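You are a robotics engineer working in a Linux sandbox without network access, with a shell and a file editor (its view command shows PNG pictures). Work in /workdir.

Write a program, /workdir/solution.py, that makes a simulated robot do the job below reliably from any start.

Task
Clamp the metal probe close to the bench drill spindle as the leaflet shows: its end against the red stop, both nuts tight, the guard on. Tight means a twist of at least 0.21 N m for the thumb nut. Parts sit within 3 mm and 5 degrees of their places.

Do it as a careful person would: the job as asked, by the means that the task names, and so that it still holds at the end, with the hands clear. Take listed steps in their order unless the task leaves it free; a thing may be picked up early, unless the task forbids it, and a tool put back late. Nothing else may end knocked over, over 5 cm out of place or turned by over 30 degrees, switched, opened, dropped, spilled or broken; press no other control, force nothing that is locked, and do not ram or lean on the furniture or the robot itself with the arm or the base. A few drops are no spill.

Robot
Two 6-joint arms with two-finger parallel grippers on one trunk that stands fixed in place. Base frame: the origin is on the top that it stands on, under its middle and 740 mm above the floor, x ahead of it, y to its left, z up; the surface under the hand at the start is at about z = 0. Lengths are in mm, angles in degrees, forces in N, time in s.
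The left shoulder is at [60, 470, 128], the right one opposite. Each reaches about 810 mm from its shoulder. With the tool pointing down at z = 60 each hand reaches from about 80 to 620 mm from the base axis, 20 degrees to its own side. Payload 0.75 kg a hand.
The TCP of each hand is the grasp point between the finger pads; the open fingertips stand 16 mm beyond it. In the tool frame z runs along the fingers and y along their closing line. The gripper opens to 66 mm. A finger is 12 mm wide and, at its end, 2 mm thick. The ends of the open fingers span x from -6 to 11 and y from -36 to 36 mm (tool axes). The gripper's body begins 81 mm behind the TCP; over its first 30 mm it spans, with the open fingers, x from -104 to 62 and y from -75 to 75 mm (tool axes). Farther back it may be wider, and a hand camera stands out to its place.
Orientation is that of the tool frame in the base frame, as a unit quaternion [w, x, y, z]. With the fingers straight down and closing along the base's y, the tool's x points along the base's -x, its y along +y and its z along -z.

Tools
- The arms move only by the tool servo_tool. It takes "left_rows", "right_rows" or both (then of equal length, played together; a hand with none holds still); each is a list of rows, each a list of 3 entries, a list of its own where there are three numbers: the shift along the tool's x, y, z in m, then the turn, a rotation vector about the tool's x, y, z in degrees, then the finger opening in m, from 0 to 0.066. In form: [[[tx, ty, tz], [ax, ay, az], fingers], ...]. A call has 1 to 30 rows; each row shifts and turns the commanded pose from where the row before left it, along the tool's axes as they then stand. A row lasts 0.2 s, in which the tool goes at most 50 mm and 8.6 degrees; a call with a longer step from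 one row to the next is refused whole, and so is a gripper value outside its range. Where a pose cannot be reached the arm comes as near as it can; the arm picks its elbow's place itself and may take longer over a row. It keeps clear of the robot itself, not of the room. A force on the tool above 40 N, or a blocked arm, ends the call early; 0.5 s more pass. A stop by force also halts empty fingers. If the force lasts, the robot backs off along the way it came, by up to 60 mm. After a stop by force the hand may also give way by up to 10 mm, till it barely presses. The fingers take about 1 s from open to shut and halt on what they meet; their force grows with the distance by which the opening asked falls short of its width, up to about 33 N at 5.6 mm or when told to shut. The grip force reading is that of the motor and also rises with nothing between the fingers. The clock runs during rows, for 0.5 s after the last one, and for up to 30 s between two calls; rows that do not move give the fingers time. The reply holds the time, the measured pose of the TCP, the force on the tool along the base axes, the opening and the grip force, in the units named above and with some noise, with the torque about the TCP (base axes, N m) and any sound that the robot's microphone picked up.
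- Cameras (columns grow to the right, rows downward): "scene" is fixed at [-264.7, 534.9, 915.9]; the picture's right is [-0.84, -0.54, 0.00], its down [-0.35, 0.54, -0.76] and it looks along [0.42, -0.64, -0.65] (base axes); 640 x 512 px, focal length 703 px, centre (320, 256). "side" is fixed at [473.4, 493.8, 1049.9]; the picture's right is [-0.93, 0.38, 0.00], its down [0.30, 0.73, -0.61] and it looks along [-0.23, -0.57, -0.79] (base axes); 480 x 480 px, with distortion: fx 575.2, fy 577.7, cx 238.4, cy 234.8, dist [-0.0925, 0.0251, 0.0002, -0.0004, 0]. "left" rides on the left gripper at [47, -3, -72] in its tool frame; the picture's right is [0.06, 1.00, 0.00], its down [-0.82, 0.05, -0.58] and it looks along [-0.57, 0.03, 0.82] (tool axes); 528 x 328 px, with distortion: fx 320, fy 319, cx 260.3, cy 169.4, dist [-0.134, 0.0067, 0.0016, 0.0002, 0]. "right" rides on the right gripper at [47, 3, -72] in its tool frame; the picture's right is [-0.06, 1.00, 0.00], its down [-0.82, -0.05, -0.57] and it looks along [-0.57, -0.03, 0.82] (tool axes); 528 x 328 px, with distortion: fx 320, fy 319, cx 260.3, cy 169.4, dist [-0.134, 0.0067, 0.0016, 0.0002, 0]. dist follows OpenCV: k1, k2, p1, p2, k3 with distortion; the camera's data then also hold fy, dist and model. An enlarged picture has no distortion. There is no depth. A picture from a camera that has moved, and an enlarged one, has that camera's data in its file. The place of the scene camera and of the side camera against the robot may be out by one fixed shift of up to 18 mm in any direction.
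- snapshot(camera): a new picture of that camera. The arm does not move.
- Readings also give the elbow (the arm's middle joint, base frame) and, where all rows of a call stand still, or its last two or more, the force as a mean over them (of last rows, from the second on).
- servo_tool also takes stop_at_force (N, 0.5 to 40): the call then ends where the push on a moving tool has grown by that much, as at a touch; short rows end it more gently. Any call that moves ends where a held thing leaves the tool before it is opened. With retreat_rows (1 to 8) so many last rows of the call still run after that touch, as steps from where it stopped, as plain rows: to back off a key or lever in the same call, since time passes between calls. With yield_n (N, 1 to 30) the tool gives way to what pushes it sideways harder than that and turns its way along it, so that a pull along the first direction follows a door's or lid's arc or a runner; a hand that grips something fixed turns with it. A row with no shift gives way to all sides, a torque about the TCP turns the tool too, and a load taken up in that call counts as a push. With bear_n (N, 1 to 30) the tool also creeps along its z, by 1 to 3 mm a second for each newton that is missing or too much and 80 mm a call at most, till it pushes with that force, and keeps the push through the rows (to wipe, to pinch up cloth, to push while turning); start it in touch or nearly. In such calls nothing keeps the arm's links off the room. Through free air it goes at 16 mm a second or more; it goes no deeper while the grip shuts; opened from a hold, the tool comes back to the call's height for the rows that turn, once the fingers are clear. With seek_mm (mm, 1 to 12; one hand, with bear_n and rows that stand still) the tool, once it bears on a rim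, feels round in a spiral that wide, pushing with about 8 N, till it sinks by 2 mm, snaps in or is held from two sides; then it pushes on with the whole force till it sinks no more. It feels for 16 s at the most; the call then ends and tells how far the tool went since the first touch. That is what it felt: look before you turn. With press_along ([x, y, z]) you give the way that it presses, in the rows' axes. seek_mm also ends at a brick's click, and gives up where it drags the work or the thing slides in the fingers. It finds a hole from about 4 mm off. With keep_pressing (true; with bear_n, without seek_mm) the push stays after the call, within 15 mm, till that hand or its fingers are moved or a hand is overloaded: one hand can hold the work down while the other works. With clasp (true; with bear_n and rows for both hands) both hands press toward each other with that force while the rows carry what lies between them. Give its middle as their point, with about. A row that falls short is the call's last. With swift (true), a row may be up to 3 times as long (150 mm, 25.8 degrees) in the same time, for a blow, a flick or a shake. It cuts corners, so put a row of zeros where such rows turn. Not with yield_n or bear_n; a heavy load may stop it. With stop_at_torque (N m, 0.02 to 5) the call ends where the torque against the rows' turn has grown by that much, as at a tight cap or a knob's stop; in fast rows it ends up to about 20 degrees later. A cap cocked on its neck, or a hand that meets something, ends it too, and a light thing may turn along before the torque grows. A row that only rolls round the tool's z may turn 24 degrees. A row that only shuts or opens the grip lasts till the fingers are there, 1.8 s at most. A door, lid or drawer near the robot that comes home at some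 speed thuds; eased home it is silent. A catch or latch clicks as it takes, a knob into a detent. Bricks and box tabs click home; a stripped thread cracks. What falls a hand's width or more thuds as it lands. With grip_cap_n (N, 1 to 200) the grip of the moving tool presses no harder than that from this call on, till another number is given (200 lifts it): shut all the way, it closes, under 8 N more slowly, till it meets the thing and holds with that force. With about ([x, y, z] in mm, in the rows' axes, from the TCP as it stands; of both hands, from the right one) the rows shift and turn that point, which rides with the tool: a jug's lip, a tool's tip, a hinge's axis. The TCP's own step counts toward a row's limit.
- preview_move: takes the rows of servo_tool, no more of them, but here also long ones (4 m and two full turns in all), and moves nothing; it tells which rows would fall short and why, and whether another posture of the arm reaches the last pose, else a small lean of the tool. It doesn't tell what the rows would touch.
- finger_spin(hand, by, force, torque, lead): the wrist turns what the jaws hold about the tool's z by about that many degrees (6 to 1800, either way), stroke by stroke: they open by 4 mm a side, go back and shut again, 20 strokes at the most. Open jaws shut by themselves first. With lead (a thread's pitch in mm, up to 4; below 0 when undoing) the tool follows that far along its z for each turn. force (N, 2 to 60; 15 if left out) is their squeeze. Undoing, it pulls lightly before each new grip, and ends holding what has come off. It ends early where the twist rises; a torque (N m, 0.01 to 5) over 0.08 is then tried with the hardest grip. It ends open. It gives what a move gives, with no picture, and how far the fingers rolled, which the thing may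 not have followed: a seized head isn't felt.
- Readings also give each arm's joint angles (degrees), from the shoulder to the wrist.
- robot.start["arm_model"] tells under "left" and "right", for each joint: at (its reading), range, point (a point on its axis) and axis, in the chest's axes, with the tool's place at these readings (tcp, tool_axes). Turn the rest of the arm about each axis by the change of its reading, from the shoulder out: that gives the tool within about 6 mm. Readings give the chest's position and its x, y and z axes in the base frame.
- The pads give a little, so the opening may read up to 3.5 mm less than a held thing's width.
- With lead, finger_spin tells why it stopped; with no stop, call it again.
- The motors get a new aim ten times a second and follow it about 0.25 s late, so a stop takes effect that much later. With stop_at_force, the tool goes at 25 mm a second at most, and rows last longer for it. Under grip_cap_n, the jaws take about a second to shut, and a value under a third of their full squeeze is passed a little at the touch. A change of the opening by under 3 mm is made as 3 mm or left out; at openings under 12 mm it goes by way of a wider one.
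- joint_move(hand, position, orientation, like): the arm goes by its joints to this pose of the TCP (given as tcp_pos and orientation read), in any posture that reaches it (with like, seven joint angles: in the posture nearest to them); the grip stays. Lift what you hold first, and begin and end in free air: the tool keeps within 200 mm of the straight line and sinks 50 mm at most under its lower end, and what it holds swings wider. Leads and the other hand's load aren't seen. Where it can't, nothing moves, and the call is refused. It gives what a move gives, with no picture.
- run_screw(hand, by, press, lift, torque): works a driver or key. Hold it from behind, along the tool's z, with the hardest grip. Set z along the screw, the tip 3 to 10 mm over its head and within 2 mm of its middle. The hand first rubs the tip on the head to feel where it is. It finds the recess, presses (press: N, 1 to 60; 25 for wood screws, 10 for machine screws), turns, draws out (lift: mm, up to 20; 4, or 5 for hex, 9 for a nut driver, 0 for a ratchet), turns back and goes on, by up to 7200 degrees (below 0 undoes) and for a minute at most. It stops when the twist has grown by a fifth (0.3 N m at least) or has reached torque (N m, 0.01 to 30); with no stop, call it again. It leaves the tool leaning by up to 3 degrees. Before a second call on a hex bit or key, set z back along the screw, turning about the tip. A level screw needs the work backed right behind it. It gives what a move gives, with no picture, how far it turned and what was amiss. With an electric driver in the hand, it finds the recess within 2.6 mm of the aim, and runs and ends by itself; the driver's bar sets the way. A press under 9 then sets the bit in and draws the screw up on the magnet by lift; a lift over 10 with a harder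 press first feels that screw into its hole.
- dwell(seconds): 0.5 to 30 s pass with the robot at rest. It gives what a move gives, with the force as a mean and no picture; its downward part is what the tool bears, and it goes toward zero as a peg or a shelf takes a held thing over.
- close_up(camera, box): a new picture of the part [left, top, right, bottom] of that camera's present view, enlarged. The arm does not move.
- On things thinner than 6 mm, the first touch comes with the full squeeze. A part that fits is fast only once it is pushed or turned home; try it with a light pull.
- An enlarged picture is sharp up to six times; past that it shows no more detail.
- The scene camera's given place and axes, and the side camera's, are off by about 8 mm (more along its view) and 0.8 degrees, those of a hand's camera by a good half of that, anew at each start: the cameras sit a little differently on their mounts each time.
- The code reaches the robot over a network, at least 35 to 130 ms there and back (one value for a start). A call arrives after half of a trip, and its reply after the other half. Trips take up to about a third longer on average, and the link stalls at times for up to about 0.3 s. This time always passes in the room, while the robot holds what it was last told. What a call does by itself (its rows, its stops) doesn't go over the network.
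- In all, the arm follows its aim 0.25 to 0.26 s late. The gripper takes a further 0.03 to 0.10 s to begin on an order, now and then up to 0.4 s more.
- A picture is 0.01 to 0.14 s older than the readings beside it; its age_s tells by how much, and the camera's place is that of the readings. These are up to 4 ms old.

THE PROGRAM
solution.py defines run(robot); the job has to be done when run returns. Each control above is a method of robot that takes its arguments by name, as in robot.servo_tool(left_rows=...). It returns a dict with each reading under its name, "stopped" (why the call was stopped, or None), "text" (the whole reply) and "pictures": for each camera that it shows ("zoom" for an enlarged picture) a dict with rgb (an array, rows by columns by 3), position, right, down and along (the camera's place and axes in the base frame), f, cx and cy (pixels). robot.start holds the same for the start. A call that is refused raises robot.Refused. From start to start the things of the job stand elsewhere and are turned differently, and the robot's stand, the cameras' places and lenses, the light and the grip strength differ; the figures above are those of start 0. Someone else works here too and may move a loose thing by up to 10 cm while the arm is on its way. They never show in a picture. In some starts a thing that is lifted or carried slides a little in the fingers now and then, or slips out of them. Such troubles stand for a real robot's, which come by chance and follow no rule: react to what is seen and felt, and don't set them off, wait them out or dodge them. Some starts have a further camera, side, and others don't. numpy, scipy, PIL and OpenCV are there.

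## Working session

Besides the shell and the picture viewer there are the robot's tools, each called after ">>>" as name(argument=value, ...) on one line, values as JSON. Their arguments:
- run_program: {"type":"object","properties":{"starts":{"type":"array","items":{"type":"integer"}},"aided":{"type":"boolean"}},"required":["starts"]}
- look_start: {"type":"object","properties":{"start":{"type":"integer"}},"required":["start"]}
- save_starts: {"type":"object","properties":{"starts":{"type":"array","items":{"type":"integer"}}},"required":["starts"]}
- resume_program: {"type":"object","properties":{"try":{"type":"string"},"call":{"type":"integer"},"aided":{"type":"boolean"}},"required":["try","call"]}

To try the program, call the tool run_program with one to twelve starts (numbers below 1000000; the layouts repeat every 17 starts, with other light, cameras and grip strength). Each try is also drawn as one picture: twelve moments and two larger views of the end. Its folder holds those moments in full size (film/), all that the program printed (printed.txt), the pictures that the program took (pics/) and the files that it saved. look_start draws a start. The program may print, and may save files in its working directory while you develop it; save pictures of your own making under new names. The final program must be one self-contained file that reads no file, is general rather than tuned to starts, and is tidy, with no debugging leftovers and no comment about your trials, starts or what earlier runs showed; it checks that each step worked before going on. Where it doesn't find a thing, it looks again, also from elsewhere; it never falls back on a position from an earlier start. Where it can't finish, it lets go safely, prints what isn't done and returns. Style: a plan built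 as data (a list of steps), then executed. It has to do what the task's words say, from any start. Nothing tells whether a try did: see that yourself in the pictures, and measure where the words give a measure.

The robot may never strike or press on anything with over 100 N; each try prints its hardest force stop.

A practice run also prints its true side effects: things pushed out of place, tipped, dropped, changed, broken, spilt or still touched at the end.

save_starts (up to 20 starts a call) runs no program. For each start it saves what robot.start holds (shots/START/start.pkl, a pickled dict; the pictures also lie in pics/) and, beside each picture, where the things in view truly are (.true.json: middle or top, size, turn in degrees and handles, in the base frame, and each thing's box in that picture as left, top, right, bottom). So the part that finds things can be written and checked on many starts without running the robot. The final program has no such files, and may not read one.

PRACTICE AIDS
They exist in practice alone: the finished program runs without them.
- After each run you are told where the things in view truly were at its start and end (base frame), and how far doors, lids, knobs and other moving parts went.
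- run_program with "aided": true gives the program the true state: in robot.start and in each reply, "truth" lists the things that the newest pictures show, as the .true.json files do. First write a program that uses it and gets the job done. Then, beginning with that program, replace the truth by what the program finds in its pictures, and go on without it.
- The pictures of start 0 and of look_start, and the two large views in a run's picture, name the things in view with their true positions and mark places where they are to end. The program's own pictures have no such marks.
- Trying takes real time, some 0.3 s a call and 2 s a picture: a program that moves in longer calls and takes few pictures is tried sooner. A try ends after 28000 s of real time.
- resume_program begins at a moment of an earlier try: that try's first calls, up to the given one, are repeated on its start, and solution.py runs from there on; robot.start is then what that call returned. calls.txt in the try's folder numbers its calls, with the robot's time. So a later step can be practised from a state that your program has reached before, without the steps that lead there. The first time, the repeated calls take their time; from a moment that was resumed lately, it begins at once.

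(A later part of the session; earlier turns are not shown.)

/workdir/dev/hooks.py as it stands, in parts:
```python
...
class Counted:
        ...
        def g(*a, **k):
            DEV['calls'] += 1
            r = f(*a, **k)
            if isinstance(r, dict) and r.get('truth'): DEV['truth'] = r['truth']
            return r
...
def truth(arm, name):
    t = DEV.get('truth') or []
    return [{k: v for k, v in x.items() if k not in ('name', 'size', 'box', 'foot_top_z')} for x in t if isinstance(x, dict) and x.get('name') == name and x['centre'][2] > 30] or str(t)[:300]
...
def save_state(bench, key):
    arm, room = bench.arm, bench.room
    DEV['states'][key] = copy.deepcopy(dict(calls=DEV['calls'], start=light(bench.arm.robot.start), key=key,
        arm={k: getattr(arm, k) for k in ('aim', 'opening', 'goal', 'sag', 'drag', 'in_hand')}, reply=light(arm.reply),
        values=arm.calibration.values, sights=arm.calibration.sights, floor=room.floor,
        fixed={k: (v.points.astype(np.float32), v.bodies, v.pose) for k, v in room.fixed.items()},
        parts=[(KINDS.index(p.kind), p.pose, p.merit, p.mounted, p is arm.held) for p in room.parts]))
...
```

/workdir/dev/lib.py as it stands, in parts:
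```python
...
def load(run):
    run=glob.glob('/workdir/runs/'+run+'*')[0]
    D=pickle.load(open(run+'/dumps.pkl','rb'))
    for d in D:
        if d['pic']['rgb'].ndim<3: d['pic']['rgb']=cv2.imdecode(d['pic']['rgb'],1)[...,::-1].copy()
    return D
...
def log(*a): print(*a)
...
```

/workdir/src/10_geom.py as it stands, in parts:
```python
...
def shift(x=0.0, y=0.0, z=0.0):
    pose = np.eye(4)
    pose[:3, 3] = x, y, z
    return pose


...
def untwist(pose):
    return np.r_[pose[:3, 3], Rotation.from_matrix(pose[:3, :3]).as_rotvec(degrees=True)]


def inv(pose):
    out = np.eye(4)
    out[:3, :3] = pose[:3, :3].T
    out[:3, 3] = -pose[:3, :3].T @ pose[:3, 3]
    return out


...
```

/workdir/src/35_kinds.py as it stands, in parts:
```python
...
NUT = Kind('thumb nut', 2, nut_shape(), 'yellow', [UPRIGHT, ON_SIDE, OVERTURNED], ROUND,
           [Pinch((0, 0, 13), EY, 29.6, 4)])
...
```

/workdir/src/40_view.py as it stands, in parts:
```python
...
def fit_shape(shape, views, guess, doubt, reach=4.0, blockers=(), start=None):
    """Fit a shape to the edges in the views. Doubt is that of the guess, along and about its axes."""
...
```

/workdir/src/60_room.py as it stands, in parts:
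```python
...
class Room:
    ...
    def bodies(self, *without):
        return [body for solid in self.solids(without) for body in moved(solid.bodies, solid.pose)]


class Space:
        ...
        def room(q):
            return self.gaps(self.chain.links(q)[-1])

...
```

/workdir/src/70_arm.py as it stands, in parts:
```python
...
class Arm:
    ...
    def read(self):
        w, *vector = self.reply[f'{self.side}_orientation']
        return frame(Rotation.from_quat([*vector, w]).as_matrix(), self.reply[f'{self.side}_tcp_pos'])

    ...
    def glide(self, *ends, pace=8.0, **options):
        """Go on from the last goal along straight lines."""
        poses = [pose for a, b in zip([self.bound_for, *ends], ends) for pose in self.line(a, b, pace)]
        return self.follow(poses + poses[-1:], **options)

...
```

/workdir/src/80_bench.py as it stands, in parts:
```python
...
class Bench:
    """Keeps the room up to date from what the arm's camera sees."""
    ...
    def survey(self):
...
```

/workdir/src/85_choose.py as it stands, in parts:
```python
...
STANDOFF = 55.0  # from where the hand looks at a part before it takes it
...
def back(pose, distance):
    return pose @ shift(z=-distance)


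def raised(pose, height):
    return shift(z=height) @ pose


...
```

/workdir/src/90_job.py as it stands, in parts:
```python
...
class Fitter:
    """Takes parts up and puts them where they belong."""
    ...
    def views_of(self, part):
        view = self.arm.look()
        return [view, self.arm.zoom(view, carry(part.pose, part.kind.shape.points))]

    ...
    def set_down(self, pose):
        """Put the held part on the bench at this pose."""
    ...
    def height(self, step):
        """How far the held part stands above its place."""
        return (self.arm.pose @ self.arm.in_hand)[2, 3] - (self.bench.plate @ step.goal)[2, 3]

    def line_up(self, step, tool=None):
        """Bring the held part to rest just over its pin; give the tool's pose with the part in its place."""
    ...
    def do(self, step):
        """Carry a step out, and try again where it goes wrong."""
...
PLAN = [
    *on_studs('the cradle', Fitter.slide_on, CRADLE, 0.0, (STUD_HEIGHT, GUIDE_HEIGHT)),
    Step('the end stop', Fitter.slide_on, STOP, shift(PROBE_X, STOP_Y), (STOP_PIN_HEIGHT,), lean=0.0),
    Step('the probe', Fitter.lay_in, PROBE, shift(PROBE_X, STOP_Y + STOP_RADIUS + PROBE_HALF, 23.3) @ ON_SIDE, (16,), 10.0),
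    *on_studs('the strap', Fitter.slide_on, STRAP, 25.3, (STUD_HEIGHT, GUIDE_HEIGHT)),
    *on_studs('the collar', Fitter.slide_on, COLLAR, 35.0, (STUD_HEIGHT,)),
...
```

```bash
cd /workdir; cat src/50_kin.py src/60_room.py dev/p1.py dev/hooks.py dev/mk.sh
```

```text
# --------------------------------------------------------------------------- arm kinematics

DOWN = turn(y=180)  # fingers down, closing along y, the camera looking along x
ALONG_FOREARM = turn(y=90)


class Chain:
    """The six joints of an arm."""

    GRAVITY = 9.81e-3
    # The links that the joints carry: the joint, the mass in kg, and where it lies in the joint's frame.
    MASSES = ((1, 0.79, (21, 0, 226)), (2, 0.32, (106, 0, 0)), (3, 0.41, (251, 7, 0)),
              (4, 0.12, (47, 0, 10)), (5, 0.84, (100, 0, 18)))
    AXES = (EZ, EY, EY, EX, EY, EX)

    def __init__(self, model, chest):
        points = np.array(model['point'], float)
        self.shoulder = points[1] + chest
        self.upper = np.linalg.norm(points[3] - points[1])
        self.fore = np.linalg.norm(points[5] - points[3])
        self.hand = np.linalg.norm(np.array(model['tcp']) - points[5])
        rise = (points[3] - points[1])[2] / self.upper
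        reach = np.sign((points[3] - points[1])[:2] @ (points[5] - points[1])[:2])
        self.crook = reach * np.degrees(np.arccos(rise)) - model['at'][1]
        self.limits = np.array([model['range'][k] for k in (0, 1, 3, 4, 5, 6)], float)

    def links(self, q):
        """The frame of each joint, and last the tool's."""
        elbow = self.upper * np.array([np.sin(np.radians(self.crook)), 0, np.cos(np.radians(self.crook))])
        steps = (shift(*self.shoulder) @ turn(z=q[0]), turn(y=q[1]), shift(*elbow) @ turn(y=q[2] - 90),
                 turn(x=q[3]), shift(self.fore) @ turn(y=q[4]), turn(x=q[5]), shift(self.hand) @ ALONG_FOREARM)
        return list(itertools.accumulate(steps, np.matmul))

    def joints(self, pose):
        """The joint angles for a pose of the tool, or None where the arm is too short."""
        x, y, z = pose[:3, 3] - self.hand * pose[:3, 2] - self.shoulder
        out = np.hypot(x, y)
        far = np.hypot(out, z)
        a, b = self.upper, self.fore
        if not abs(a - b) + 50 < far < a + b:
            return None
        upper = np.degrees(np.arctan2(out, z) - np.arccos((a * a + far * far - b * b) / (2 * a * far)))
        bend = np.degrees(np.arccos((far * far - a * a - b * b) / (2 * a * b)))
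        q = [np.degrees(np.arctan2(y, x)), upper - self.crook, bend + self.crook]
        m = inv(turn(z=q[0]) @ turn(y=q[1] + q[2] - 90)) @ pose @ inv(ALONG_FOREARM)
        wrist = np.arctan2(m[1, 0], -m[2, 0]), np.arccos(np.clip(m[0, 0], -1, 1)), np.arctan2(m[0, 1], m[0, 2])
        return np.r_[q, np.degrees(wrist)]

    def slack(self, pose):
        """How many degrees the pose keeps from the joints' ends and from a stretched elbow or wrist."""
        q = self.joints(pose)
        if q is None:
            return -90.0
        return min(np.min(q - self.limits[:, 0]), np.min(self.limits[:, 1] - q), q[2] - self.crook - 12, q[4] - 12)

    def torques(self, q):
        """The torque of the arm's own weight on each joint, in N m."""
        links = self.links(q)
        out = np.zeros(6)
        for joint, mass, place in self.MASSES:
            centre = carry(links[joint], place)
            for k in range(1, joint + 1):
                axis, arm = links[k][:3, :3] @ self.AXES[k], centre - links[k][:3, 3]
                out[k] += mass * self.GRAVITY * (axis[1] * arm[0] - axis[0] * arm[1])
        return out


class Calibration:
    """Where the hand and its camera truly are at given readings, learnt from views of the plate.

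    The unknowns are each joint's offset and its flex under weight, the camera's seat, and the plate's place.
    """

    DOUBT = np.array([0.01, 0.6, 0.6, 3, 3, 3, 0.01, 0.05, 0.12, 0.5, 0.5, 0.5,
                      4, 4, 8, 0.4, 0.4, 0.4, 300, 300, 90])
    FLOOR = np.diag(np.array([0.2, 0.2, 0.3, 0.08, 0.08, 0.05]) ** 2)

    def __init__(self, chain, mount):
        self.chain, self.given_mount = chain, mount
        self.values = np.zeros(len(self.DOUBT))
        self.sights = []

    def unpack(self, values=None):
        values = self.values if values is None else values
        return (values[:6], values[6:12], self.given_mount @ twist(values[12:18]),
                shift(*values[18:20], PLATE_HEIGHT) @ turn(z=values[20]))

    @property
    def mount(self):
        return self.unpack()[2]

    @property
    def plate(self):
        return self.unpack()[3]

    def error(self, q):
        """By how much the true joint angles exceed those read."""
        return self.values[:6] + self.values[6:12] * self.chain.torques(q)

    def true(self, q):
        return self.chain.links(q + self.error(q))[-1]

    def readings(self, pose):
        """The joint readings at which the tool truly has this pose."""
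        q = self.chain.joints(pose)
        return q - self.error(q - self.values[:6])

    def add(self, q, camera, fit):
        """Take in a fit of the plate at the readings q, or without readings a fit of the fingers."""
        spread = np.linalg.inv(fit.information + 1e-4 * np.eye(6)) + self.FLOOR
        weight = np.linalg.inv(np.linalg.cholesky(spread))
        torques = None if q is None else self.chain.torques(q)
        self.sights.append((q, torques, inv(fit.pose) @ camera, weight))

    def misses(self, values):
        offsets, flex, mount, plate = self.unpack(values)
        out = []
        for q, torques, seen, weight in self.sights:
            thing = np.eye(4) if q is None else inv(self.chain.links(q + offsets + flex * torques)[-1]) @ plate
            out.append(weight @ untwist(seen @ inv(mount) @ thing))
        return np.array(out)

    def solve(self, rounds=1):
        for _ in range(rounds):
            misses = self.misses(self.values)
            trust = 1 / np.sqrt(1 + (misses ** 2).sum(axis=1, keepdims=True) / 20)
            slope = np.stack([((self.misses(self.values + step) - misses) * trust).ravel() / 0.01
                              for step in 0.01 * np.eye(len(self.values))], axis=1)
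            prior = np.diag(self.DOUBT ** -2.0)
            self.values -= np.linalg.solve(slope.T @ slope + prior,
                                           slope.T @ (misses * trust).ravel() + prior @ self.values)
# --------------------------------------------------------------------------- keeping clear


def gap(bodies, pose, points):
    """How far the points keep from the bodies at this pose, at the least."""
    local = np.c_[carry(inv(pose), points), np.ones(len(points))].T
    return min((planes @ local).max(axis=0).min(initial=np.inf) for planes in bodies)


BODY_PLANES = [hull(points) for points in HAND_BODY]
BODY_CORNERS = np.vstack(HAND_BODY)


@functools.lru_cache(None)
def finger_planes(opening):
    return [hull(points) for points in finger_points(opening)]


class Solid:
    """Something that is in the way of the hand and of its camera."""

    def __init__(self, points, bodies, pose):
        self.points, self.bodies, self.pose = points, bodies, pose

    @classmethod
    def of(cls, bodies, pose=np.eye(4), step=10.0):
        return cls(np.vstack([cloud(points, step) for points in bodies]), [hull(points) for points in bodies], pose)


class Part(Solid):
    def __init__(self, kind, pose, merit=0.0, seen_from=None):
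        super().__init__(kind.cloud, kind.shape.bodies, pose)
        self.kind, self.merit, self.seen_from, self.mounted = kind, merit, seen_from, False

    @property
    def middle(self):
        return carry(self.pose, self.kind.middle)


class Room:
    """The fixed things by name and the parts, as far as they are known. No hand goes below the floor."""

    def __init__(self):
        self.fixed, self.parts = {}, []
        self.floor = TALLEST

    def solids(self, without):
        return [solid for solid in [*self.fixed.values(), *self.parts] if solid not in without]

    def points(self, *without):
        return np.vstack([carry(solid.pose, solid.points) for solid in self.solids(without)])

    def bodies(self, *without):
        return [body for solid in self.solids(without) for body in moved(solid.bodies, solid.pose)]


class Space:
    """The room that an arm has, with its fingers so far open and a load of points in them."""

    FOREARM_RADIUS = 42.0
    AMPLE = 12.0

    def __init__(self, chain, points, floor, opening, load=None):
        self.chain, self.points, self.floor = chain, points, floor
        ends = [*finger_points(round(opening)), *([] if load is None else [load])]
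        self.end_planes = [hull(points) for points in ends]
        self.end_corners = np.vstack(ends)

    def gaps(self, pose):
        """The slack of the joints, and the room round the arm's body and round its fingers and load."""
        slack = self.chain.slack(pose)
        if slack < 0:
            return np.array([slack, 0.0, 0.0])
        links = self.chain.links(self.chain.joints(pose))
        elbow, wrist = links[2][:3, 3], links[4][:3, 3]
        along = np.clip((self.points - elbow) @ (wrist - elbow) / self.chain.fore ** 2, 0, 1)
        forearm = np.linalg.norm(self.points - elbow - along[:, None] * (wrist - elbow), axis=1).min()
        near = self.points[np.linalg.norm(self.points - carry(pose, (0, 0, -80)), axis=1) < 200]
        body = min(gap(BODY_PLANES, pose, near), forearm - self.FOREARM_RADIUS,
                   carry(pose, BODY_CORNERS)[:, 2].min() - self.floor)
        ends = min(gap(self.end_planes, pose, near), carry(pose, self.end_corners)[:, 2].min() - self.floor)
        return np.array([slack, body, ends])

    def ease(self, poses):
        """How easily the arm works at all these poses: not at all below 0, with no worry at AMPLE."""
        worst = self.AMPLE
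        for pose in poses:
            slack, body, ends = self.gaps(pose)
            worst = min(worst, 1.5 * (slack - 3), body - 6, 12 * (ends - 0.5))
            if worst < 0:
                break
        return worst

    def route(self, start, goal):
        """Joint angles from start to goal between which straight moves of the joints are free, or None."""
        def room(q):
            return self.gaps(self.chain.links(q)[-1])

        wanted = np.array([3.0, 22.0, 22.0])
        at_ends = [np.minimum(room(q) - 1.5, wanted) for q in (start, goal)]

        def free(q):
            needs = [least + REACHES.dot(np.abs(q - end)) / 12 for least, end in zip(at_ends, (start, goal))]
            return np.all(room(q) >= np.min([wanted, *needs], axis=0))

        def passable(a, b):
            shares = np.linspace(0, 1, int(REACHES @ np.abs(b - a) / 15) + 3)[1:-1]
            return all(free(a + share * (b - a)) for share in sorted(shares, key=lambda s: abs(s - 0.5)))

        random = np.random.default_rng(0)
        nodes, known = [start, goal], {}
        for spread in (0, 8, 15, 25, 35, 45):
            tried = start + random.random((6 * spread, 1)) * (goal - start) + random.normal(0, spread, (6 * spread, 6))
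            nodes += [q for q in tried if np.all(room(q) >= wanted)][:25]
            costs = np.linalg.norm((np.array(nodes)[:, None] - nodes) * REACHES, axis=2) + 20
            while True:
                for (i, j), ok in known.items():
                    costs[i, j] = costs[j, i] = costs[i, j] * ok
                before = dijkstra(costs, indices=1, return_predecessors=True)[1]
                if before[0] < 0:
                    break
                way = [0]
                while way[-1] != 1:
                    way.append(before[way[-1]])
                for leg in zip(way, way[1:]):
                    if leg not in known:
                        known[leg] = passable(nodes[leg[0]], nodes[leg[1]])
                    if not known[leg]:
                        break
                else:
                    return [nodes[k] for k in way]
        return None


REACHES = np.array([7.0, 7.0, 6.0, 2.5, 3.5, 1.8])  # about how many mm the hand goes for a degree of each joint


"""offline planning over the 17 layouts, from truth"""
exec(open('/workdir/dev/lib.py').read())
import time
NAMES={'probe cradle':CRADLE,'strap clamp':STRAP,'clamp collar':COLLAR,'thumb nut':NUT,'end stop':STOP,'spark guard':GUARD,'short metal probe':PROBE}
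def layout(s):
    T={}
    for f in glob.glob('/workdir/shots/%d/pics/*.true.json'%s):
        d=json.load(open(f)); d=d if isinstance(d,list) else d['things']
        for t in d: T[(t['name'],tuple(t['centre']))]=t
    b=bench_of('011',0); b.room.parts=[]
    b.room.fixed['foot']=Bench(b.arm.robot).room.fixed['foot']
    b.room.fixed['plate'].pose=shift(330,-212,16)
    for t in T.values():
        k=NAMES.get(t['name'])
        if t['name']=='leaflet' and t['centre'][1]<0: b.room.fixed['leaflet'].pose=shift(*t['centre'][:2])@turn(z=t['yaw']+90)@shift(-95)
        if not k: continue
        yaw=t['yaw']+90
        p=shift(*t['centre'][:2],k.level)@turn(z=yaw)@k.rests[0]
        if k is not PROBE: p=p@shift(*-k.middle*[1,1,0])
        b.room.parts.append(Part(k,p,1.0))
        if k is PROBE: b.room.fixed['rest']=Solid.of(PROBE_REST,p,5)
    return b
if __name__=='__main__':
  for s in map(int,sys.argv[1:]):
    b=layout(s); ch=Chooser(b); out=[]
    for n,step in enumerate(PLAN):
        t=time.time(); parts=b.loose(step.kind)
        if not parts: out.append('%d:none'%n); continue
        E=ch.endings(step,parts[0]); txt=''
        for _ in range(3):
            (m,g,tool),part=max(((ch.direct(E,p,p.pose),p) for p in parts),key=lambda o:o[0][0])
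            if g is not None: txt+='L%d/c%d/m%.0f'%(g.lean,g.cost,m); break
            d=ch.detour(E,parts)
            if d is None: txt+='FAIL'; break
            txt+='[%s L%d c%d a%d > %s %d]'%(d[0].middle[:2].round(),d[1].lean,d[1].cost,d[1].askew,d[3][:2,3].round(),heading(d[3])); d[0].pose=d[3]
        part.pose,part.mounted=b.plate@step.goal,True
        out.append('%d:%s(%.0fs)'%(n,txt,time.time()-t))
    print(s,' '.join(out),flush=True)
import pickle, time, copy
np.set_printoptions(precision=2, suppress=True, linewidth=220)
DEV = {'dumps': [], 'last': '', 'states': {}, 'calls': 0, 'state': None, 'until': 99, 't0': time.time()}
def log(*a):
    DEV['last'] = ' '.join(str(x) for x in a)[:60]
    print(*a)
class Counted:
    def __init__(self, robot):
        self._r = robot
        self.start = DEV['state']['start'] if DEV['state'] else robot.start
        self.Refused = robot.Refused
    def __getattr__(self, name):
        f = getattr(self._r, name)
        def g(*a, **k):
            DEV['calls'] += 1
            r = f(*a, **k)
            if isinstance(r, dict) and r.get('truth'): DEV['truth'] = r['truth']
            return r
        return g
def dump(view, tool, arm):
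    room = arm.room
    pic = {k: v for k, v in view.picture.items()}
    pic['rgb'] = cv2.imencode('.jpg', np.asarray(pic['rgb'], np.uint8)[..., ::-1], [cv2.IMWRITE_JPEG_QUALITY, 97, cv2.IMWRITE_JPEG_SAMPLING_FACTOR, cv2.IMWRITE_JPEG_SAMPLING_FACTOR_444])[1]
    DEV['dumps'].append(dict(pic=pic, pose=view.pose, tool=tool, width=arm.width, tag=DEV['last'], clock=arm.reply['clock'],
        plate=arm.calibration.plate, held=arm.held and arm.held.kind.name, in_hand=arm.in_hand, mount=arm.calibration.mount,
        fixed={k: v.pose for k, v in room.fixed.items()},
        parts=[(p.kind.name, p.pose, p.mounted, p is arm.held) for p in room.parts]))
    print('      #%d' % (len(DEV['dumps']) - 1), end=' ')
def truth(arm, name):
    t = DEV.get('truth') or []
    return [{k: v for k, v in x.items() if k not in ('name', 'size', 'box', 'foot_top_z')} for x in t if isinstance(x, dict) and x.get('name') == name and x['centre'][2] > 30] or str(t)[:300]
def wanted_steps(robot):
    return range(11)
def light(reply):
    out = {k: v for k, v in reply.items() if k != 'pictures'}
    out['pictures'] = {c: {k: v for k, v in p.items() if k != 'rgb'} for c, p in (reply.get('pictures') or {}).items()}
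    return out
def save_state(bench, key):
    arm, room = bench.arm, bench.room
    DEV['states'][key] = copy.deepcopy(dict(calls=DEV['calls'], start=light(bench.arm.robot.start), key=key,
        arm={k: getattr(arm, k) for k in ('aim', 'opening', 'goal', 'sag', 'drag', 'in_hand')}, reply=light(arm.reply),
        values=arm.calibration.values, sights=arm.calibration.sights, floor=room.floor,
        fixed={k: (v.points.astype(np.float32), v.bodies, v.pose) for k, v in room.fixed.items()},
        parts=[(KINDS.index(p.kind), p.pose, p.merit, p.mounted, p is arm.held) for p in room.parts]))
    print('\n===== state', key, 'call', DEV['calls'], 'clock', arm.reply['clock'], 'real', round(time.time() - DEV['t0']), 'cpu', round(time.process_time()))
def load_state(bench):
    s = DEV['state']
    if not s:
        return None
    arm, room = bench.arm, bench.room
    for k, v in s['arm'].items(): setattr(arm, k, v)
    arm.reply = s['reply']; DEV['calls'] = s['calls']
    arm.calibration.values, arm.calibration.sights, room.floor = s['values'], s['sights'], s['floor']
    room.fixed = {k: Solid(*v) for k, v in s['fixed'].items()}
    for k, pose, merit, mounted, held in s['parts']:
        p = Part(KINDS[k], pose, merit); p.mounted = mounted; room.parts.append(p)
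        if held: arm.held = p
    return s['key']
def save_dumps():
    pickle.dump(DEV['dumps'], open('dumps.pkl', 'wb'))
    pickle.dump(DEV['states'], open('states.pkl', 'wb'))
    print('\n' + ' ' * 3000)
_run = run
def run(robot):
    try:
        _run(Counted(robot))
    except Exception:
        import traceback; print(traceback.format_exc())
    finally:
        save_dumps()
#!/bin/bash
cd /workdir
if [ "$1" = final ]; then cat src/[0-9]*.py | grep -v '#dev$' > solution.py
elif [ -z "$1" ]; then cat src/[0-9]*.py dev/hooks.py > solution.py
else cat src/[0-9]*.py dev/hooks.py "$@" > solution.py; fi
python3 -m py_compile solution.py && echo built $(wc -l < solution.py)
```

```bash
cd /workdir; cat src/10_geom.py src/30_models.py
```

```text
import functools
import itertools
from typing import Callable, NamedTuple

import cv2
import numpy as np
from scipy import ndimage
from scipy.sparse.csgraph import dijkstra
from scipy.spatial import ConvexHull, cKDTree
from scipy.spatial.transform import Rotation

# --------------------------------------------------------------------------- geometry
# Lengths are in mm, angles in degrees, poses are 4 x 4 matrices.

EX, EY, EZ = np.eye(3)


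def unit(v):
    v = np.asarray(v, float)
    return v / np.maximum(np.linalg.norm(v, axis=-1, keepdims=True), 1e-12)


def shift(x=0.0, y=0.0, z=0.0):
    pose = np.eye(4)
    pose[:3, 3] = x, y, z
    return pose


def turn(x=0.0, y=0.0, z=0.0):
    """The pose that turns by this rotation vector."""
    pose = np.eye(4)
    pose[:3, :3] = cv2.Rodrigues(np.radians([float(x), float(y), float(z)]))[0]
    return pose


def twist(v):
    """The pose of six numbers: a shift and a rotation vector."""
    return shift(*v[:3]) @ turn(*v[3:])


def untwist(pose):
    return np.r_[pose[:3, 3], Rotation.from_matrix(pose[:3, :3]).as_rotvec(degrees=True)]


def inv(pose):
    out = np.eye(4)
    out[:3, :3] = pose[:3, :3].T
    out[:3, 3] = -pose[:3, :3].T @ pose[:3, 3]
    return out


def carry(pose, points):
    return np.asarray(points, float) @ pose[:3, :3].T + pose[:3, 3]


def frame(axes, origin):
    """The pose with these axes (columns), made exactly square."""
    u, _, vt = np.linalg.svd(np.asarray(axes, float))
    pose = shift(*origin)
    pose[:3, :3] = u @ vt
    return pose


def heading(pose):
    return float(np.degrees(np.arctan2(pose[1, 0] - pose[0, 1], pose[0, 0] + pose[1, 1])))


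def angle_between(a, b):
    return float(np.degrees(np.arccos(np.clip(unit(a) @ unit(b), -1, 1))))


def tilt(pose):
    return angle_between(pose[:3, 2], EZ)


def wrap(angle, period=360.0):
    return (angle + period / 2) % period - period / 2


def align(a, b):
    """The smallest turn that takes the direction a to the direction b."""
    return turn(*unit(np.cross(a, b)) * angle_between(a, b))


def between(a, b, share):
    """The pose so far along the straight way from a to b."""
    return a @ twist(untwist(inv(a) @ b) * share)


# --------------------------------------------------------------------------- the kit and the hand
# The plate's frame lies in the middle of its top, with y toward the drill and x toward the column.
# A part's frame lies on its underside, in the axis of the hole that finds its pin first.

PLATE_HALF = np.array([65.0, 138.0])
PLATE_HEIGHT = 16.0
STUD_X, STUD_YS, STUD_HEIGHT = -16.0, (18.0, -68.0), 62.0
GUIDE_X, GUIDE_HEIGHT = -39.0, 44.0
PROBE_X, PROBE_HALF, PROBE_RADIUS = 3.0, 90.0, 2.0
STOP_Y, STOP_RADIUS, STOP_PIN_HEIGHT = -109.4, 11.0, 22.0
GUARD_X, GUARD_Y, GUARD_PIN_HEIGHT = -41.0, 96.0, 12.0
SPINDLE, COLUMN = (3.0, 96.0), (47.0, 96.0)
SCREWS = ((54.0, -118.0), (-54.0, -118.0), (-54.0, 111.0))

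TALLEST = 270.0  # nothing on the bench reaches higher

# Upright cylinders as (x, y, radius, foot, top).
DRILL = [(*SPINDLE, 10, 19, 29), (*SPINDLE, 9, 29, 88), (*SPINDLE, 23.5, 88, 215), (*SPINDLE, 28.5, 125, 163),
         (*COLUMN, 16, 0, 12), (*COLUMN, 11.5, 0, 200), (*COLUMN, 24, 125, 163), (25, 96, 24, 125, 163),
         (20, 96, 22, 215, 238), (62, 100, 22, 170, 238)]
PINS = ([(STUD_X, y, 3.8, 0, STUD_HEIGHT) for y in STUD_YS] + [(GUIDE_X, y, 3.0, 0, GUIDE_HEIGHT) for y in STUD_YS]
        + [(PROBE_X, STOP_Y, 4.0, 0, STOP_PIN_HEIGHT)]
        + [(GUARD_X, GUARD_Y + y, 2.5, 0, GUARD_PIN_HEIGHT) for y in (-22, 22)])


def cylinder(x, y, radius, foot, top):
    return np.vstack([[x, y, z] + radius * ring(12) for z in (foot, top)])


def plate_shape():
    shape = Shape(1.2)
    for axis, side in itertools.product((0, 1), (-1, 1)):
        out, along = side * np.eye(3)[axis], np.eye(3)[1 - axis] * PLATE_HALF[1 - axis]
        middle = out * (PLATE_HALF[axis] - 0.2)
        shape.line(middle - along - 0.4 * out, middle + along - 0.4 * out, EZ, EZ + out, False, 1.5, 3.0)
        shape.line(middle - along - 0.4 * EZ, middle + along - 0.4 * EZ, out, EZ + out, True, 1.0, 3.0)
    shape.body(corners((*-PLATE_HALF, -PLATE_HEIGHT), (*PLATE_HALF, 0)))
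    for x, y, radius, _, top in PINS:
        cone = 2.3 if top == STUD_HEIGHT else 1.2
        shape.lathe((x, y), [(radius, 0), (radius, top - cone), (radius - 1.15, top)], (1, 2), 0.25)
    for screw in SCREWS:
        shape.lathe(screw, [(3.85, 0), (3.85, 2.5), (3.35, 3)], weight=2.0)
    shape.lathe(COLUMN, [(15.9, 0), (15.9, 11), (15, 12)], weight=0.5)
    shape.lathe(SPINDLE, [(10, 19.2), (10, 28.3)], weight=0.5)
    for body in DRILL[1:4] + DRILL[5:8]:
        shape.body(cylinder(*body))
    return shape


def cradle_shape():
    shape = Shape(1.5)
    profile = [(-35, 0), (33, 0), (33, 24), (22.5, 24), (19, 20.5), (15.5, 24), (-35, 24)]
    sides = list(zip(profile, profile[1:] + profile[:1]))
    normals = [(b[1] - a[1], 0, a[0] - b[0]) for a, b in sides]
    for k, (a, b) in enumerate(sides):
        for y in (-14, 14):
            shape.line((a[0], y, a[1]), (b[0], y, b[1]), normals[k], y * EY)
        shape.line((a[0], -14, a[1]), (a[0], 14, a[1]), normals[k], normals[k - 1])
    for z, up in ((24, 1), (0, -1)):
        shape.hole((0, 0, z), 4.25, up=up).hole((-23, 0, z), 3.35, up=up)
    for low, high in ((-35, 15.5), (22.5, 33)):
        shape.body(corners((low, -14, 0), (high, 14, 24)))
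    return shape.body(corners((-35, -14, 0), (33, 14, 20.5)))


def strap_shape():
    shape = Shape(1.3).box((-32.6, -10, 0), (27.8, 10, 9.5))
    for z, up in ((9.5, 1), (0, -1)):
        shape.hole((0, 0, z), 4.2, up=up).hole((-23, 0, z), 3.3, up=up)
    return shape


def collar_shape():
    shape = Shape(0.8).lathe((0, 0), [(8.9, 0), (9.5, 0.6), (9.5, 8.4), (8.9, 9)], (0, 1, 2, 3))
    return shape.hole((0, 0, 9), 4.5, 1.0).hole((0, 0, 0), 4.5, 1.0, -1)


def nut_shape():
    shape = Shape(1.0).lathe((0, 0), [(9, 0), (9, 7)], (0,))
    shape.lathe((0, 0), [(14, 7), (14.8, 7.8), (14.8, 18.2), (14, 19)], (0, 3))
    return shape.hole((0, 0, 19), 4.1).hole((0, 0, 0), 4.1, up=-1)


def stop_shape():
    return Shape(1.0).lathe((0, 0), [(11, 0), (11, 34.5), (9.5, 36)], (0, 1, 2)).hole((0, 0, 0), 4.2, up=-1)


def guard_shape():
    shape = Shape(1.3).box((-1.3, -30.5, 21), (1.3, 30.5, 58), crease=False)
    shape.bodies.clear()  # the pane is clear
    shape.box((-8, -31, 0), (8, 31, 13.6)).body(corners((-3.4, -16, 13), (3.4, 16, 19)))
    return shape.hole((0, -22, 13.6), 2.7, 0.3).hole((0, 22, 13.6), 2.7, 0.3)


def probe_shape():
    """The probe lies along its own z."""
    return Shape(2.5).lathe((0, 0), [(PROBE_RADIUS, -PROBE_HALF), (PROBE_RADIUS, PROBE_HALF)], (0, 1), 1.0)


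PLATE = plate_shape()

TIP = np.array([3.3, 0.0, 17.2])  # the middle of the fingertips, in the tool's frame
FULL_OPENING = 66.0
FINGER = np.array([(-1.7, -0.1, 17.2), (8.3, -0.1, 17.2), (-1.7, 2, 17.2), (8.3, 2, 17.2), (-24, 6, -45), (21, 6, -45),
                   (-24, 16, -45), (21, 30, -45), (-24, 6, -72), (21, 6, -72), (-24, 30, -72), (21, 30, -72)])
HAND_BODY = [
    np.array([(x, y, z) for z in (-97, -76) for x, y in ((-22, -75), (-22, 75), (18, -75), (18, 75), (30, -20), (30, 20))]),
    corners((30, -12, -88), (62, 12, -64)),  # the hand camera
    np.array([(x, y, z) for y in (-22, 22) for x, z in ((-60, -82), (-104, -100), (-94, -132), (-20, -125), (-20, -95))]),
    corners((-42, -26, -225), (24, 26, -97))]  # the wrist


def finger_points(opening):
    return [(FINGER + [0, opening / 2, 0]) * [1, side, 1] for side in (-1, 1)]


def finger_shape(opening):
    shape = Shape(1.0)
    toward_camera = (1, 0, -1)
    for side in (-1, 1):
        for a, b in (((8.3, -0.16, 17.3), (-1.65, -0.16, 17.3)), ((8.3, 1.5, 17.3), (14.15, 14.5, -12)),
                     ((-1.65, -0.16, 17.3), (-15.95, 3.85, -22))):
            a, b = ((np.array(p) + [0, opening / 2, 0]) * [1, side, 1] for p in (a, b))
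            shape.line(a, b, toward_camera, toward_camera)
    return shape
```

```bash
cd /workdir; ls shots; python3 - <<'E'
import pickle,glob
for s in range(17):
    d=pickle.load(open(f'shots/{s}/start.pkl','rb'))
    print(s,d['left_tcp_pos'],d['right_tcp_pos'],list(d['pictures']))
print([k for k in d])
E
cat shots/1/pics/000_scene.true.json | head -c 2500; ls runs/011_start1; cat runs/011_start1/calls.txt | head -20
```

```text
0
1
10
11
12
13
14
15
16
2
3
4
5
6
7
8
9
0 [300.4, 470.6, 324.8] [271.2, -414.2, 321.2] ['scene', 'right', 'left', 'side']
1 [300.4, 470.6, 324.8] [285.4, -305.9, 319.9] ['scene', 'right', 'left', 'side']
2 [300.7, 469.9, 324.7] [269.4, -320.6, 320.7] ['scene', 'right', 'left', 'side']
3 [301.0, 470.0, 350.3] [287.9, -303.9, 355.0] ['scene', 'right', 'left', 'side']
4 [300.7, 470.4, 324.5] [368.4, -437.3, 320.1] ['scene', 'right', 'left', 'side']
5 [300.7, 470.4, 324.7] [362.1, -427.1, 320.2] ['scene', 'right', 'left', 'side']
6 [300.4, 470.7, 324.4] [311.0, -384.8, 320.6] ['scene', 'right', 'left', 'side']
7 [300.4, 469.9, 325.2] [312.7, -450.9, 321.2] ['scene', 'right', 'left', 'side']
8 [300.5, 470.3, 324.6] [315.6, -473.6, 320.7] ['scene', 'right', 'left', 'side']
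9 [300.7, 470.0, 325.1] [289.9, -301.9, 320.3] ['scene', 'right', 'left', 'side']
10 [300.7, 470.4, 324.7] [318.1, -358.3, 320.8] ['scene', 'right', 'left', 'side']
11 [301.0, 470.0, 360.4] [277.0, -313.7, 364.7] ['scene', 'right', 'left', 'side']
12 [301.0, 470.4, 362.1] [289.0, -451.5, 366.9] ['scene', 'right', 'left', 'side']
13 [300.5, 470.0, 324.7] [291.6, -300.7, 320.7] ['scene', 'right', 'left', 'side']
14 [300.5, 469.9, 325.2] [276.7, -377.6, 320.7] ['scene', 'right', 'left', 'side']
15 [300.6, 470.1, 324.8] [295.9, -360.1, 320.4] ['scene', 'right', 'left', 'side']
16 [300.3, 470.0, 325.2] [290.3, -301.3, 320.4] ['scene', 'right', 'left', 'side']
['stopped', 'text', 'clock', 'left_tcp_pos', 'left_orientation', 'left_ft_force', 'left_wrist_torque', 'left_gripper_width', 'left_finger_force', 'left_joint angles', 'left_elbow', 'right_tcp_pos', 'right_orientation', 'right_ft_force', 'right_wrist_torque', 'right_gripper_width', 'right_finger_force', 'right_joint angles', 'right_elbow', 'chest position', 'chest axes', 'pictures', 'arm_model']
{"time_s": 0.0, "things": [{"name": "probe cradle", "centre": [269.0, 36.0, 12.0], "size": [28.0, 68.0, 24.0], "yaw": -94.0, "tilt": 0, "foot_top_z": [0.0, 24.0], "box": [309, 380, 358, 420]}, {"name": "strap clamp", "centre": [156.0, -315.0, 5.0], "size": [20.0, 61.0, 12.0], "yaw": -95.0, "tilt": 2, "foot_top_z": [-1.0, 12.0], "box": [274, 218, 309, 239]}, {"name": "clamp collar", "centre": [285.0, -383.0, 5.0], "size": [19.0, 19.0, 9.0], "yaw": 84.0, "tilt": 0, "foot_top_z": [0.0, 9.0], "box": [208, 226, 219, 236]}, {"name": "probe cradle", "centre": [232.0, -56.0, 12.0], "size": [28.0, 68.0, 24.0], "yaw": -75.0, "tilt": 0, "foot_top_z": [0.0, 24.0], "box": [303, 325, 346, 368]}, {"name": "strap clamp", "centre": [215.0, -398.0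, 5.0], "size": [20.0, 61.0, 12.0], "yaw": -66.0, "tilt": 2, "foot_top_z": [-1.0, 12.0], "box": [229, 199, 258, 226]}, {"name": "clamp collar", "centre": [365.0, -481.0, 5.0], "size": [19.0, 19.0, 9.0], "yaw": 105.0, "tilt": 0, "foot_top_z": [0.0, 9.0], "box": [149, 208, 159, 218]}, {"name": "end stop", "centre": [307.0, -28.0, 18.0], "size": [22.0, 22.0, 36.0], "yaw": 114.0, "tilt": 0, "foot_top_z": [0.0, 36.0], "box": [284, 365, 299, 389]}, {"name": "spark guard", "centre": [391.0, 5.0, 29.0], "size": [62.0, 16.0, 58.0], "yaw": -96.0, "tilt": 0, "foot_top_z": [0.0, 58.0], "box": [240, 387, 265, 442]}, {"name": "short metal probe", "centre": [198.0, -195.0, 26.0], "size": [180.0, 4.0, 4.0], "yaw": -85.0, "tilt": 0, "foot_top_z": [24.0, 28.0], "box": [274, 242, 333, 309]}, {"name": "thumb nut", "centre": [361.0, -409.0, 10.0], "size": [30.0, 30.0, 19.0], "yaw": 81.0, "tilt": 0, "foot_top_z": [0.0, 19.0], "box": [160, 226, 178, 242]}, {"name": "thumb nut", "centre": [286.0, -503.0, 10.0], "size": [30.0, 30.0, 19.0], "yaw": 66.0, "tilt": 0, "foot_top_z": [0.0, 19.0], "box": [180, 182, 196, 196]}, {"name": "cylinder barrel", "centre": [430.0, 485.0, 35.0], "size": [38.0, 38.0, 70.0], "yaw": -90.0, "tilt": 0, "foot_top_z": [0.0, 70.0]}, {"name": "rear head", "centre": [237.0, 479.0, 12.0], "size": [58.0, 73.0, 24.0], "yaw": -85.0, "tilt": 0, "foot_top_z": [0.0, 24.0]}, {"name": "knurled bolt", "centre": [401.0, 257.0, 67.0], "size": [18.0, 18.0, 122.0], "yaw": 90.0, "tilt": 1, "foot_top_z": [6.0, 128.0]}, {"name": "piston", "centre": [420.0, 565.0, 56.0], "size": [31.0, 31.0, 112.0], "yaw": -90.0, "tilt": 0, "foot_top_z": [0.0, 112.0]}, {"name": "leaflet", "centre": [524.0, -312.0, 133.0], "size": [420.0, 193.0, 265.0], "yaw": -95.0, "calls.txt
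dumps.pkl
film
film.png
pics
printed.txt
solution.py
states.pkl
1 2.0 s servo_tool
2 3.1 s servo_tool
3 3.2 s snapshot
4 3.3 s close_up
5 5.8 s servo_tool
6 6.9 s servo_tool
7 7.0 s snapshot
8 7.1 s close_up
9 10.0 s servo_tool
10 10.1 s snapshot
11 13.2 s servo_tool
12 13.4 s snapshot
13 16.0 s servo_tool
14 16.1 s snapshot
15 18.5 s servo_tool
16 18.6 s snapshot
17 23.1 s servo_tool
18 23.2 s snapshot
19 26.3 s servo_tool
20 26.4 s snapshot
```

```bash
cd /workdir; (python3 dev/p1.py 0 2 4 6 8 10 12 14 16 > /tmp/p_a.txt 2>&1 &  python3 dev/p1.py 1 3 5 7 9 11 13 15 > /tmp/p_b.txt 2>&1; wait); cat /tmp/p_a.txt /tmp/p_b.txt | sort -n | sed 's/([0-9]s)//g'
```

```text
0 0:L35/c0/m12 1:L25/c0/m11 2:L0/c0/m12 3:L10/c0/m12 4:[[ 225. -424.] L25 c0 a0 > [ 341. -522.] -59]L35/c0/m12 5:[[ 144. -351.] L35 c6 a0 > [ 122. -101.] -29]L25/c0/m11 6:L35/c0/m12 7:L35/c0/m12 8:L35/c0/m12 9:L35/c0/m12 10:FAIL
1 0:L35/c0/m12 1:L30/c0/m12 2:L5/c0/m12 3:L10/c0/m12 4:[[ 215. -398.] L20 c0 a0 > [ 242. -439.] 29]L40/c6/m6 5:L25/c0/m7 6:L35/c0/m12 7:L35/c0/m12 8:L35/c0/m12 9:L35/c0/m12 10:L40/c0/m10
2 0:L30/c0/m9 1:[[280.  83.] L10 c0 a-30 > [ 121. -140.] 0]L35/c0/m11 2:L30/c0/m3 3:L10/c0/m12 4:[[ 231. -380.] L10 c0 a0 > [ 122. -140.] 0]L35/c0/m11 5:L30/c0/m3 6:L35/c0/m12 7:L35/c0/m12 8:L35/c0/m12 9:L35/c0/m12 10:L40/c0/m10
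3 0:L30/c0/m12 1:L20/c0/m10 2:L0/c0/m12 3:L10/c0/m12 4:L35/c6/m6 5:[[ 173. -366.] L-35 c0 a-30 > [ 122. -241.] -29]L35/c0/m12 6:L35/c0/m12 7:L35/c0/m12 8:L35/c0/m12 9:L25/c0/m11 10:L45/c0/m5
4 0:L35/c0/m12 1:L20/c0/m10 2:L0/c0/m12 3:L10/c0/m12 4:[[ 224. -387.] L10 c0 a0 > [ 342. -519.] 29]L35/c0/m12 5:L30/c0/m1 6:L35/c0/m12 7:L35/c0/m12 8:L35/c0/m12 9:L-50/c0/m-5 10:FAIL
5 0:L20/c0/m1 1:L5/c0/m9 2:L0/c0/m12 3:L10/c0/m12 4:[[ 193. -445.] L45 c0 a0 > [ 340. -522.] -90]L35/c0/m12 5:FAIL 6:L35/c0/m12 7:L35/c0/m12 8:L35/c0/m12 9:L35/c0/m12 10:L45/c0/m6
6 0:L35/c0/m12 1:L20/c0/m10 2:L0/c0/m12 3:L10/c0/m12 4:[[  94. -320.] L-40 c0 a0 > [ 122. -139.] 29]L35/c0/m12 5:L-40/c0/m-1 6:L35/c0/m12 7:L40/c0/m12 8:L35/c0/m12 9:L35/c0/m12 10:L40/c0/m8
7 0:L20/c0/m1 1:L20/c0/m10 2:L-35/c0/m2 3:L10/c0/m12 4:[[ 196. -352.] L-45 c0 a0 > [ 200. -138.] 90]L25/c0/m9 5:FAIL 6:L35/c0/m12 7:L40/c0/m12 8:L35/c0/m12 9:L35/c0/m11 10:L40/c0/m7
8 0:L35/c0/m12 1:L20/c0/m10 2:L30/c0/m2 3:L10/c0/m12 4:L35/c6/m6 5:L25/c0/m11 6:L35/c0/m12 7:L35/c0/m12 8:L35/c0/m12 9:FAIL 10:L40/c0/m5
9 0:L35/c0/m12 1:L40/c0/m11 2:L0/c0/m12 3:L10/c0/m12 4:[[ 187. -310.] L20 c0 a0 > [ 122. -160.] 0]L35/c0/m12 5:L25/c0/m5 6:L35/c0/m12 7:L35/c0/m12 8:L35/c0/m12 9:L40/c0/m12 10:L40/c0/m9
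10 0:L30/c0/m12 1:L15/c0/m10 2:L5/c0/m12 3:L10/c0/m12 4:[[ 144. -342.] L30 c0 a30 > [ 122. -141.] -29]L20/c6/m4 5:L30/c0/m2 6:L35/c0/m12 7:L20/c0/m6 8:L35/c0/m12 9:L45/c0/m2 10:L45/c0/m7
11 0:L30/c0/m12 1:L20/c0/m10 2:L0/c0/m12 3:L10/c0/m12 4:[[ 200. -363.] L20 c0 a0 > [ 302. -420.] 0]L35/c6/m6 5:[[ 189. -445.] L40 c0 a0 > [ 340. -522.] -90]L35/c0/m12 6:L35/c0/m12 7:L35/c0/m12 8:L40/c0/m12 9:L25/c0/m11 10:FAIL
12 0:L25/c0/m7 1:L25/c0/m11 2:L0/c0/m12 3:L10/c0/m12 4:[[ 226. -388.] L10 c0 a0 > [ 122. -160.] 0]L35/c0/m12 5:L25/c0/m11 6:L35/c0/m12 7:L35/c0/m12 8:L35/c0/m12 9:L35/c0/m12 10:[[352.   9.] L5 c6 a0 > [ 160. -140.] 0]L40/c0/m10
13 0:L25/c0/m7 1:L20/c0/m10 2:L30/c0/m3 3:L10/c0/m12 4:[[ 224. -499.] L25 c0 a0 > [ 242. -520.] 0]L40/c6/m4 5:L25/c0/m6 6:L35/c0/m12 7:L35/c0/m12 8:L35/c0/m12 9:L35/c0/m12 10:L40/c0/m10
14 0:L35/c0/m12 1:L20/c0/m10 2:L0/c0/m12 3:L10/c0/m12 4:[[ 210. -401.] L30 c0 a0 > [ 282. -420.] 0]L35/c6/m6 5:[[ 105. -338.] L40 c6 a0 > [ 122. -121.] -29]L25/c0/m11 6:L35/c0/m12 7:L30/c0/m12 8:L35/c0/m12 9:L35/c0/m12 10:L40/c0/m10
15 0:L20/c0/m1 1:L10/c0/m10 2:L0/c0/m12 3:L10/c0/m12 4:L40/c6/m-4 5:[[ 110. -329.] L35 c0 a30 > [ 201. -118.] 59]L20/c0/m9 6:L35/c0/m12 7:L35/c0/m12 8:L35/c0/m12 9:L35/c0/m12 10:L40/c0/m6
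16 0:[[173.  12.] L0 c0 a0 > [140. -39.] 59]L30/c0/m9 1:L20/c0/m10 2:L0/c0/m12 3:L10/c0/m12 4:[[ 203. -477.] L35 c0 a0 > [ 301. -522.] -59]L25/c0/m7 5:L-35/c0/m1 6:L35/c0/m12 7:L35/c0/m12 8:L35/c0/m12 9:L35/c0/m12 10:[[326.  -8.] L5 c6 a0 > [ 140. -140.] 0]L40/c0/m10
```

```bash
cd /workdir; cat > dev/x13.py <<'E'
TCPS = {1:(285.4,-305.9),2:(269.4,-320.6),3:(287.9,-303.9),6:(311.0,-384.8),8:(315.6,-473.6),9:(289.9,-301.9),12:(289.0,-451.5),13:(291.6,-300.7),14:(276.7,-377.6)}
PLANS = {1:[1,5,7,9], 9:[0,4,6,8], 2:[1,5,7,9], 3:[0,1,2,3,10], 13:[0,1,2,3,4], 8:[0,4,6,8], 12:[2,10,0,1,3], 14:[1,5,7,9], 6:[1,5,7,9]}
def which(robot):
    p = np.array(robot.start['right_tcp_pos'][:2])
    return min(TCPS, key=lambda s: np.linalg.norm(p - TCPS[s]))
def spin_on(self, step):
    arm = self.arm
    tool = self.line_up(step)
    arm.glide(raised(tool, step.rise - 7), pace=3)
    log('  on tip', round(self.height(step), 1), untwist(inv(tool) @ arm.pose), arm.reply['right_ft_force'])
    nut, arm.held = arm.held, None
    stops = 0
    for k in range(12):
        arm.reply = arm.robot.finger_spin(hand='right', by=360 if k < 2 else 1080, lead=1.25, torque=0.3)
        log('  spin', k, arm.reply['clock'], round(self.height(step), 1), untwist(inv(tool) @ arm.pose), arm.reply['stopped'], '|', arm.reply['text'][:330], '|', arm.reply['text'].split('chest position')[-1][100:])
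        stop = arm.reply['stopped']
        nut.pose = raised(self.bench.plate @ step.goal, self.height(step))
        views = self.views_of(nut)
        fit = fit_shape(NUT.shape, views, nut.pose, [1, 1, 3, 2, 2, 1], 2.0, self.room.bodies(nut))
        log('  nut', untwist(inv(self.bench.plate @ step.goal) @ fit.pose), round(fit.score, 2), truth(arm, 'thumb nut'))
        stops += bool(stop) or (inv(self.bench.plate @ step.goal) @ fit.pose)[2, 3] < 1
        if stops >= 2: break
    arm.aim, arm.goal = arm.read(), arm.readings
    arm.opening = 45
    arm.glide(back(arm.bound_for, STANDOFF), pace=10)
    nut.pose, nut.mounted = self.bench.plate @ step.goal, True
_grasps = grasps
def _run(robot):
    global grasps
    s = which(robot)
    log('start', s)
    if s in (2, 14):
        PLAN[9] = PLAN[9]._replace(action=spin_on, lean=0.0)
        grasps = lambda kind: [g._replace(tool=g.tool @ shift(x=3.3)) for g in _grasps(kind) if g.lean == 0] if kind is NUT else _grasps(kind)
    bench = Bench(robot)
    fitter = Fitter(bench)
    bench.survey()
    for n in PLANS[s]:
        step = PLAN[n]
        save_state(bench, n)
        log('=====', step.title)
        if fitter.arm.reply['clock'] > 620: break
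        try:
            fitter.do(step)
        except Trouble as t:
            log('FAILED', t)
            if fitter.arm.held is not None: fitter.set_down(fitter.origin)
    save_state(bench, 11)
DEV['strokes'] = 45
Fitter.TRIES = 3
E
dev/mk.sh dev/x13.py; cat dev/dry.py; cat dev/lib.py
```

```text
built 1917
import sys,pickle,time,numpy as np
sys.path.insert(0,'/workdir'); import solution as S
class R:
    def __init__(s,k): s.start=pickle.load(open(f'/workdir/shots/{k}/start.pkl','rb')); s.n=0
    def servo_tool(s,right_rows):
        s.n+=1
        for r in right_rows: assert np.linalg.norm(r[0])<.05 and np.linalg.norm(r[1])<8.6,r
        return dict(s.start,stopped=None)
    def snapshot(s,camera): return s.start
    def close_up(s,camera,box): return dict(pictures=dict(zoom={}))
import os; os.chdir('/tmp')
for k in (0,1):
    t=time.time(); r=R(k); S.run(r); print(r.n,time.time()-t)
    d=pickle.load(open('data.pkl','rb')); ch=S.Chain(r.start['arm_model']['right'],np.array(r.start['chest position']))
    np.set_printoptions(precision=0,suppress=True)
    if k==0:
        for o in d['out']: print(o['kind'],o['aim'][:3,3],ch.joints(o['aim']))
from scipy.optimize import least_squares
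import glob,os,sys,pickle,json
_here='/workdir/dev'
for _f in sorted(glob.glob(_here+'/../src/[0-9]*.py')): exec(compile(open(_f).read(),_f,'exec'))
from PIL import Image
np.set_printoptions(precision=2, suppress=True, linewidth=200)
def campose(p): return frame(np.array([p['right'],p['down'],p['along']]).T,p['position'])
def toolpose(r,h='right'):
    q=r[h+'_orientation']; return frame(Rotation.from_quat([*q[1:],q[0]]).as_matrix(),r[h+'_tcp_pos'])
def overlay(view,items,k=2,rot=True,blockers=(),gain=1.0):
    im=cv2.resize(np.clip(255*(view.rgb/255)**(1/gain),0,255).astype(np.uint8),None,fx=k,fy=k,interpolation=cv2.INTER_CUBIC)
    for shape,pose in items:
        e=Edges(view,shape,pose,1.0,blockers)
        if not len(e.points): continue
        m,t=e.match(pose,0.3)
        for p,tt,w in zip(e.pixels,t,e.weight):
            c=(0,255,0) if tt>0.3*w else (255,0,255)
            cv2.circle(im,tuple(int(round(x*16)) for x in ((p+.5)*k-.5)),12,c,-1,cv2.LINE_AA,4)
    return im[::-1,::-1] if rot else im
def mont(ims,nc,out='/workdir/pics/m.png'):
    ims=list(ims); h=max(i.shape[0] for i in ims); w=max(i.shape[1] for i in ims)
    M=np.zeros((h*((len(ims)+nc-1)//nc),w*nc,3),np.uint8)
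    for k,i in enumerate(ims): M[k//nc*h:k//nc*h+i.shape[0],k%nc*w:k%nc*w+i.shape[1]]=i
    Image.fromarray(M).save(out)
def load(run):
    run=glob.glob('/workdir/runs/'+run+'*')[0]
    D=pickle.load(open(run+'/dumps.pkl','rb'))
    for d in D:
        if d['pic']['rgb'].ndim<3: d['pic']['rgb']=cv2.imdecode(d['pic']['rgb'],1)[...,::-1].copy()
    return D
KIND={k.name:k for k in KINDS}
def viewof(d): return View(d['pic'],d['pose'],moved(finger_planes(round(d['width'])),d['tool']))
class FakeRobot:
    def __init__(s,start): s.start=start
def bench_of(run,key):
    s=pickle.load(open(glob.glob('/workdir/runs/'+run+'*')[0]+'/states.pkl','rb'))[key]
    b=Bench(FakeRobot(s['start'])); arm,room=b.arm,b.room
    for k,v in s['arm'].items(): setattr(arm,k,v)
    arm.reply=s['reply']; arm.calibration.values,arm.calibration.sights,room.floor=s['values'],s['sights'],s['floor']
    room.fixed={k:Solid(*v) for k,v in s['fixed'].items()}
    for k,pose,merit,mounted,held in s['parts']:
        p=Part(KINDS[k],pose,merit); p.mounted=mounted; room.parts.append(p)
    return b
def log(*a): print(*a)
def dump(*a): pass
```

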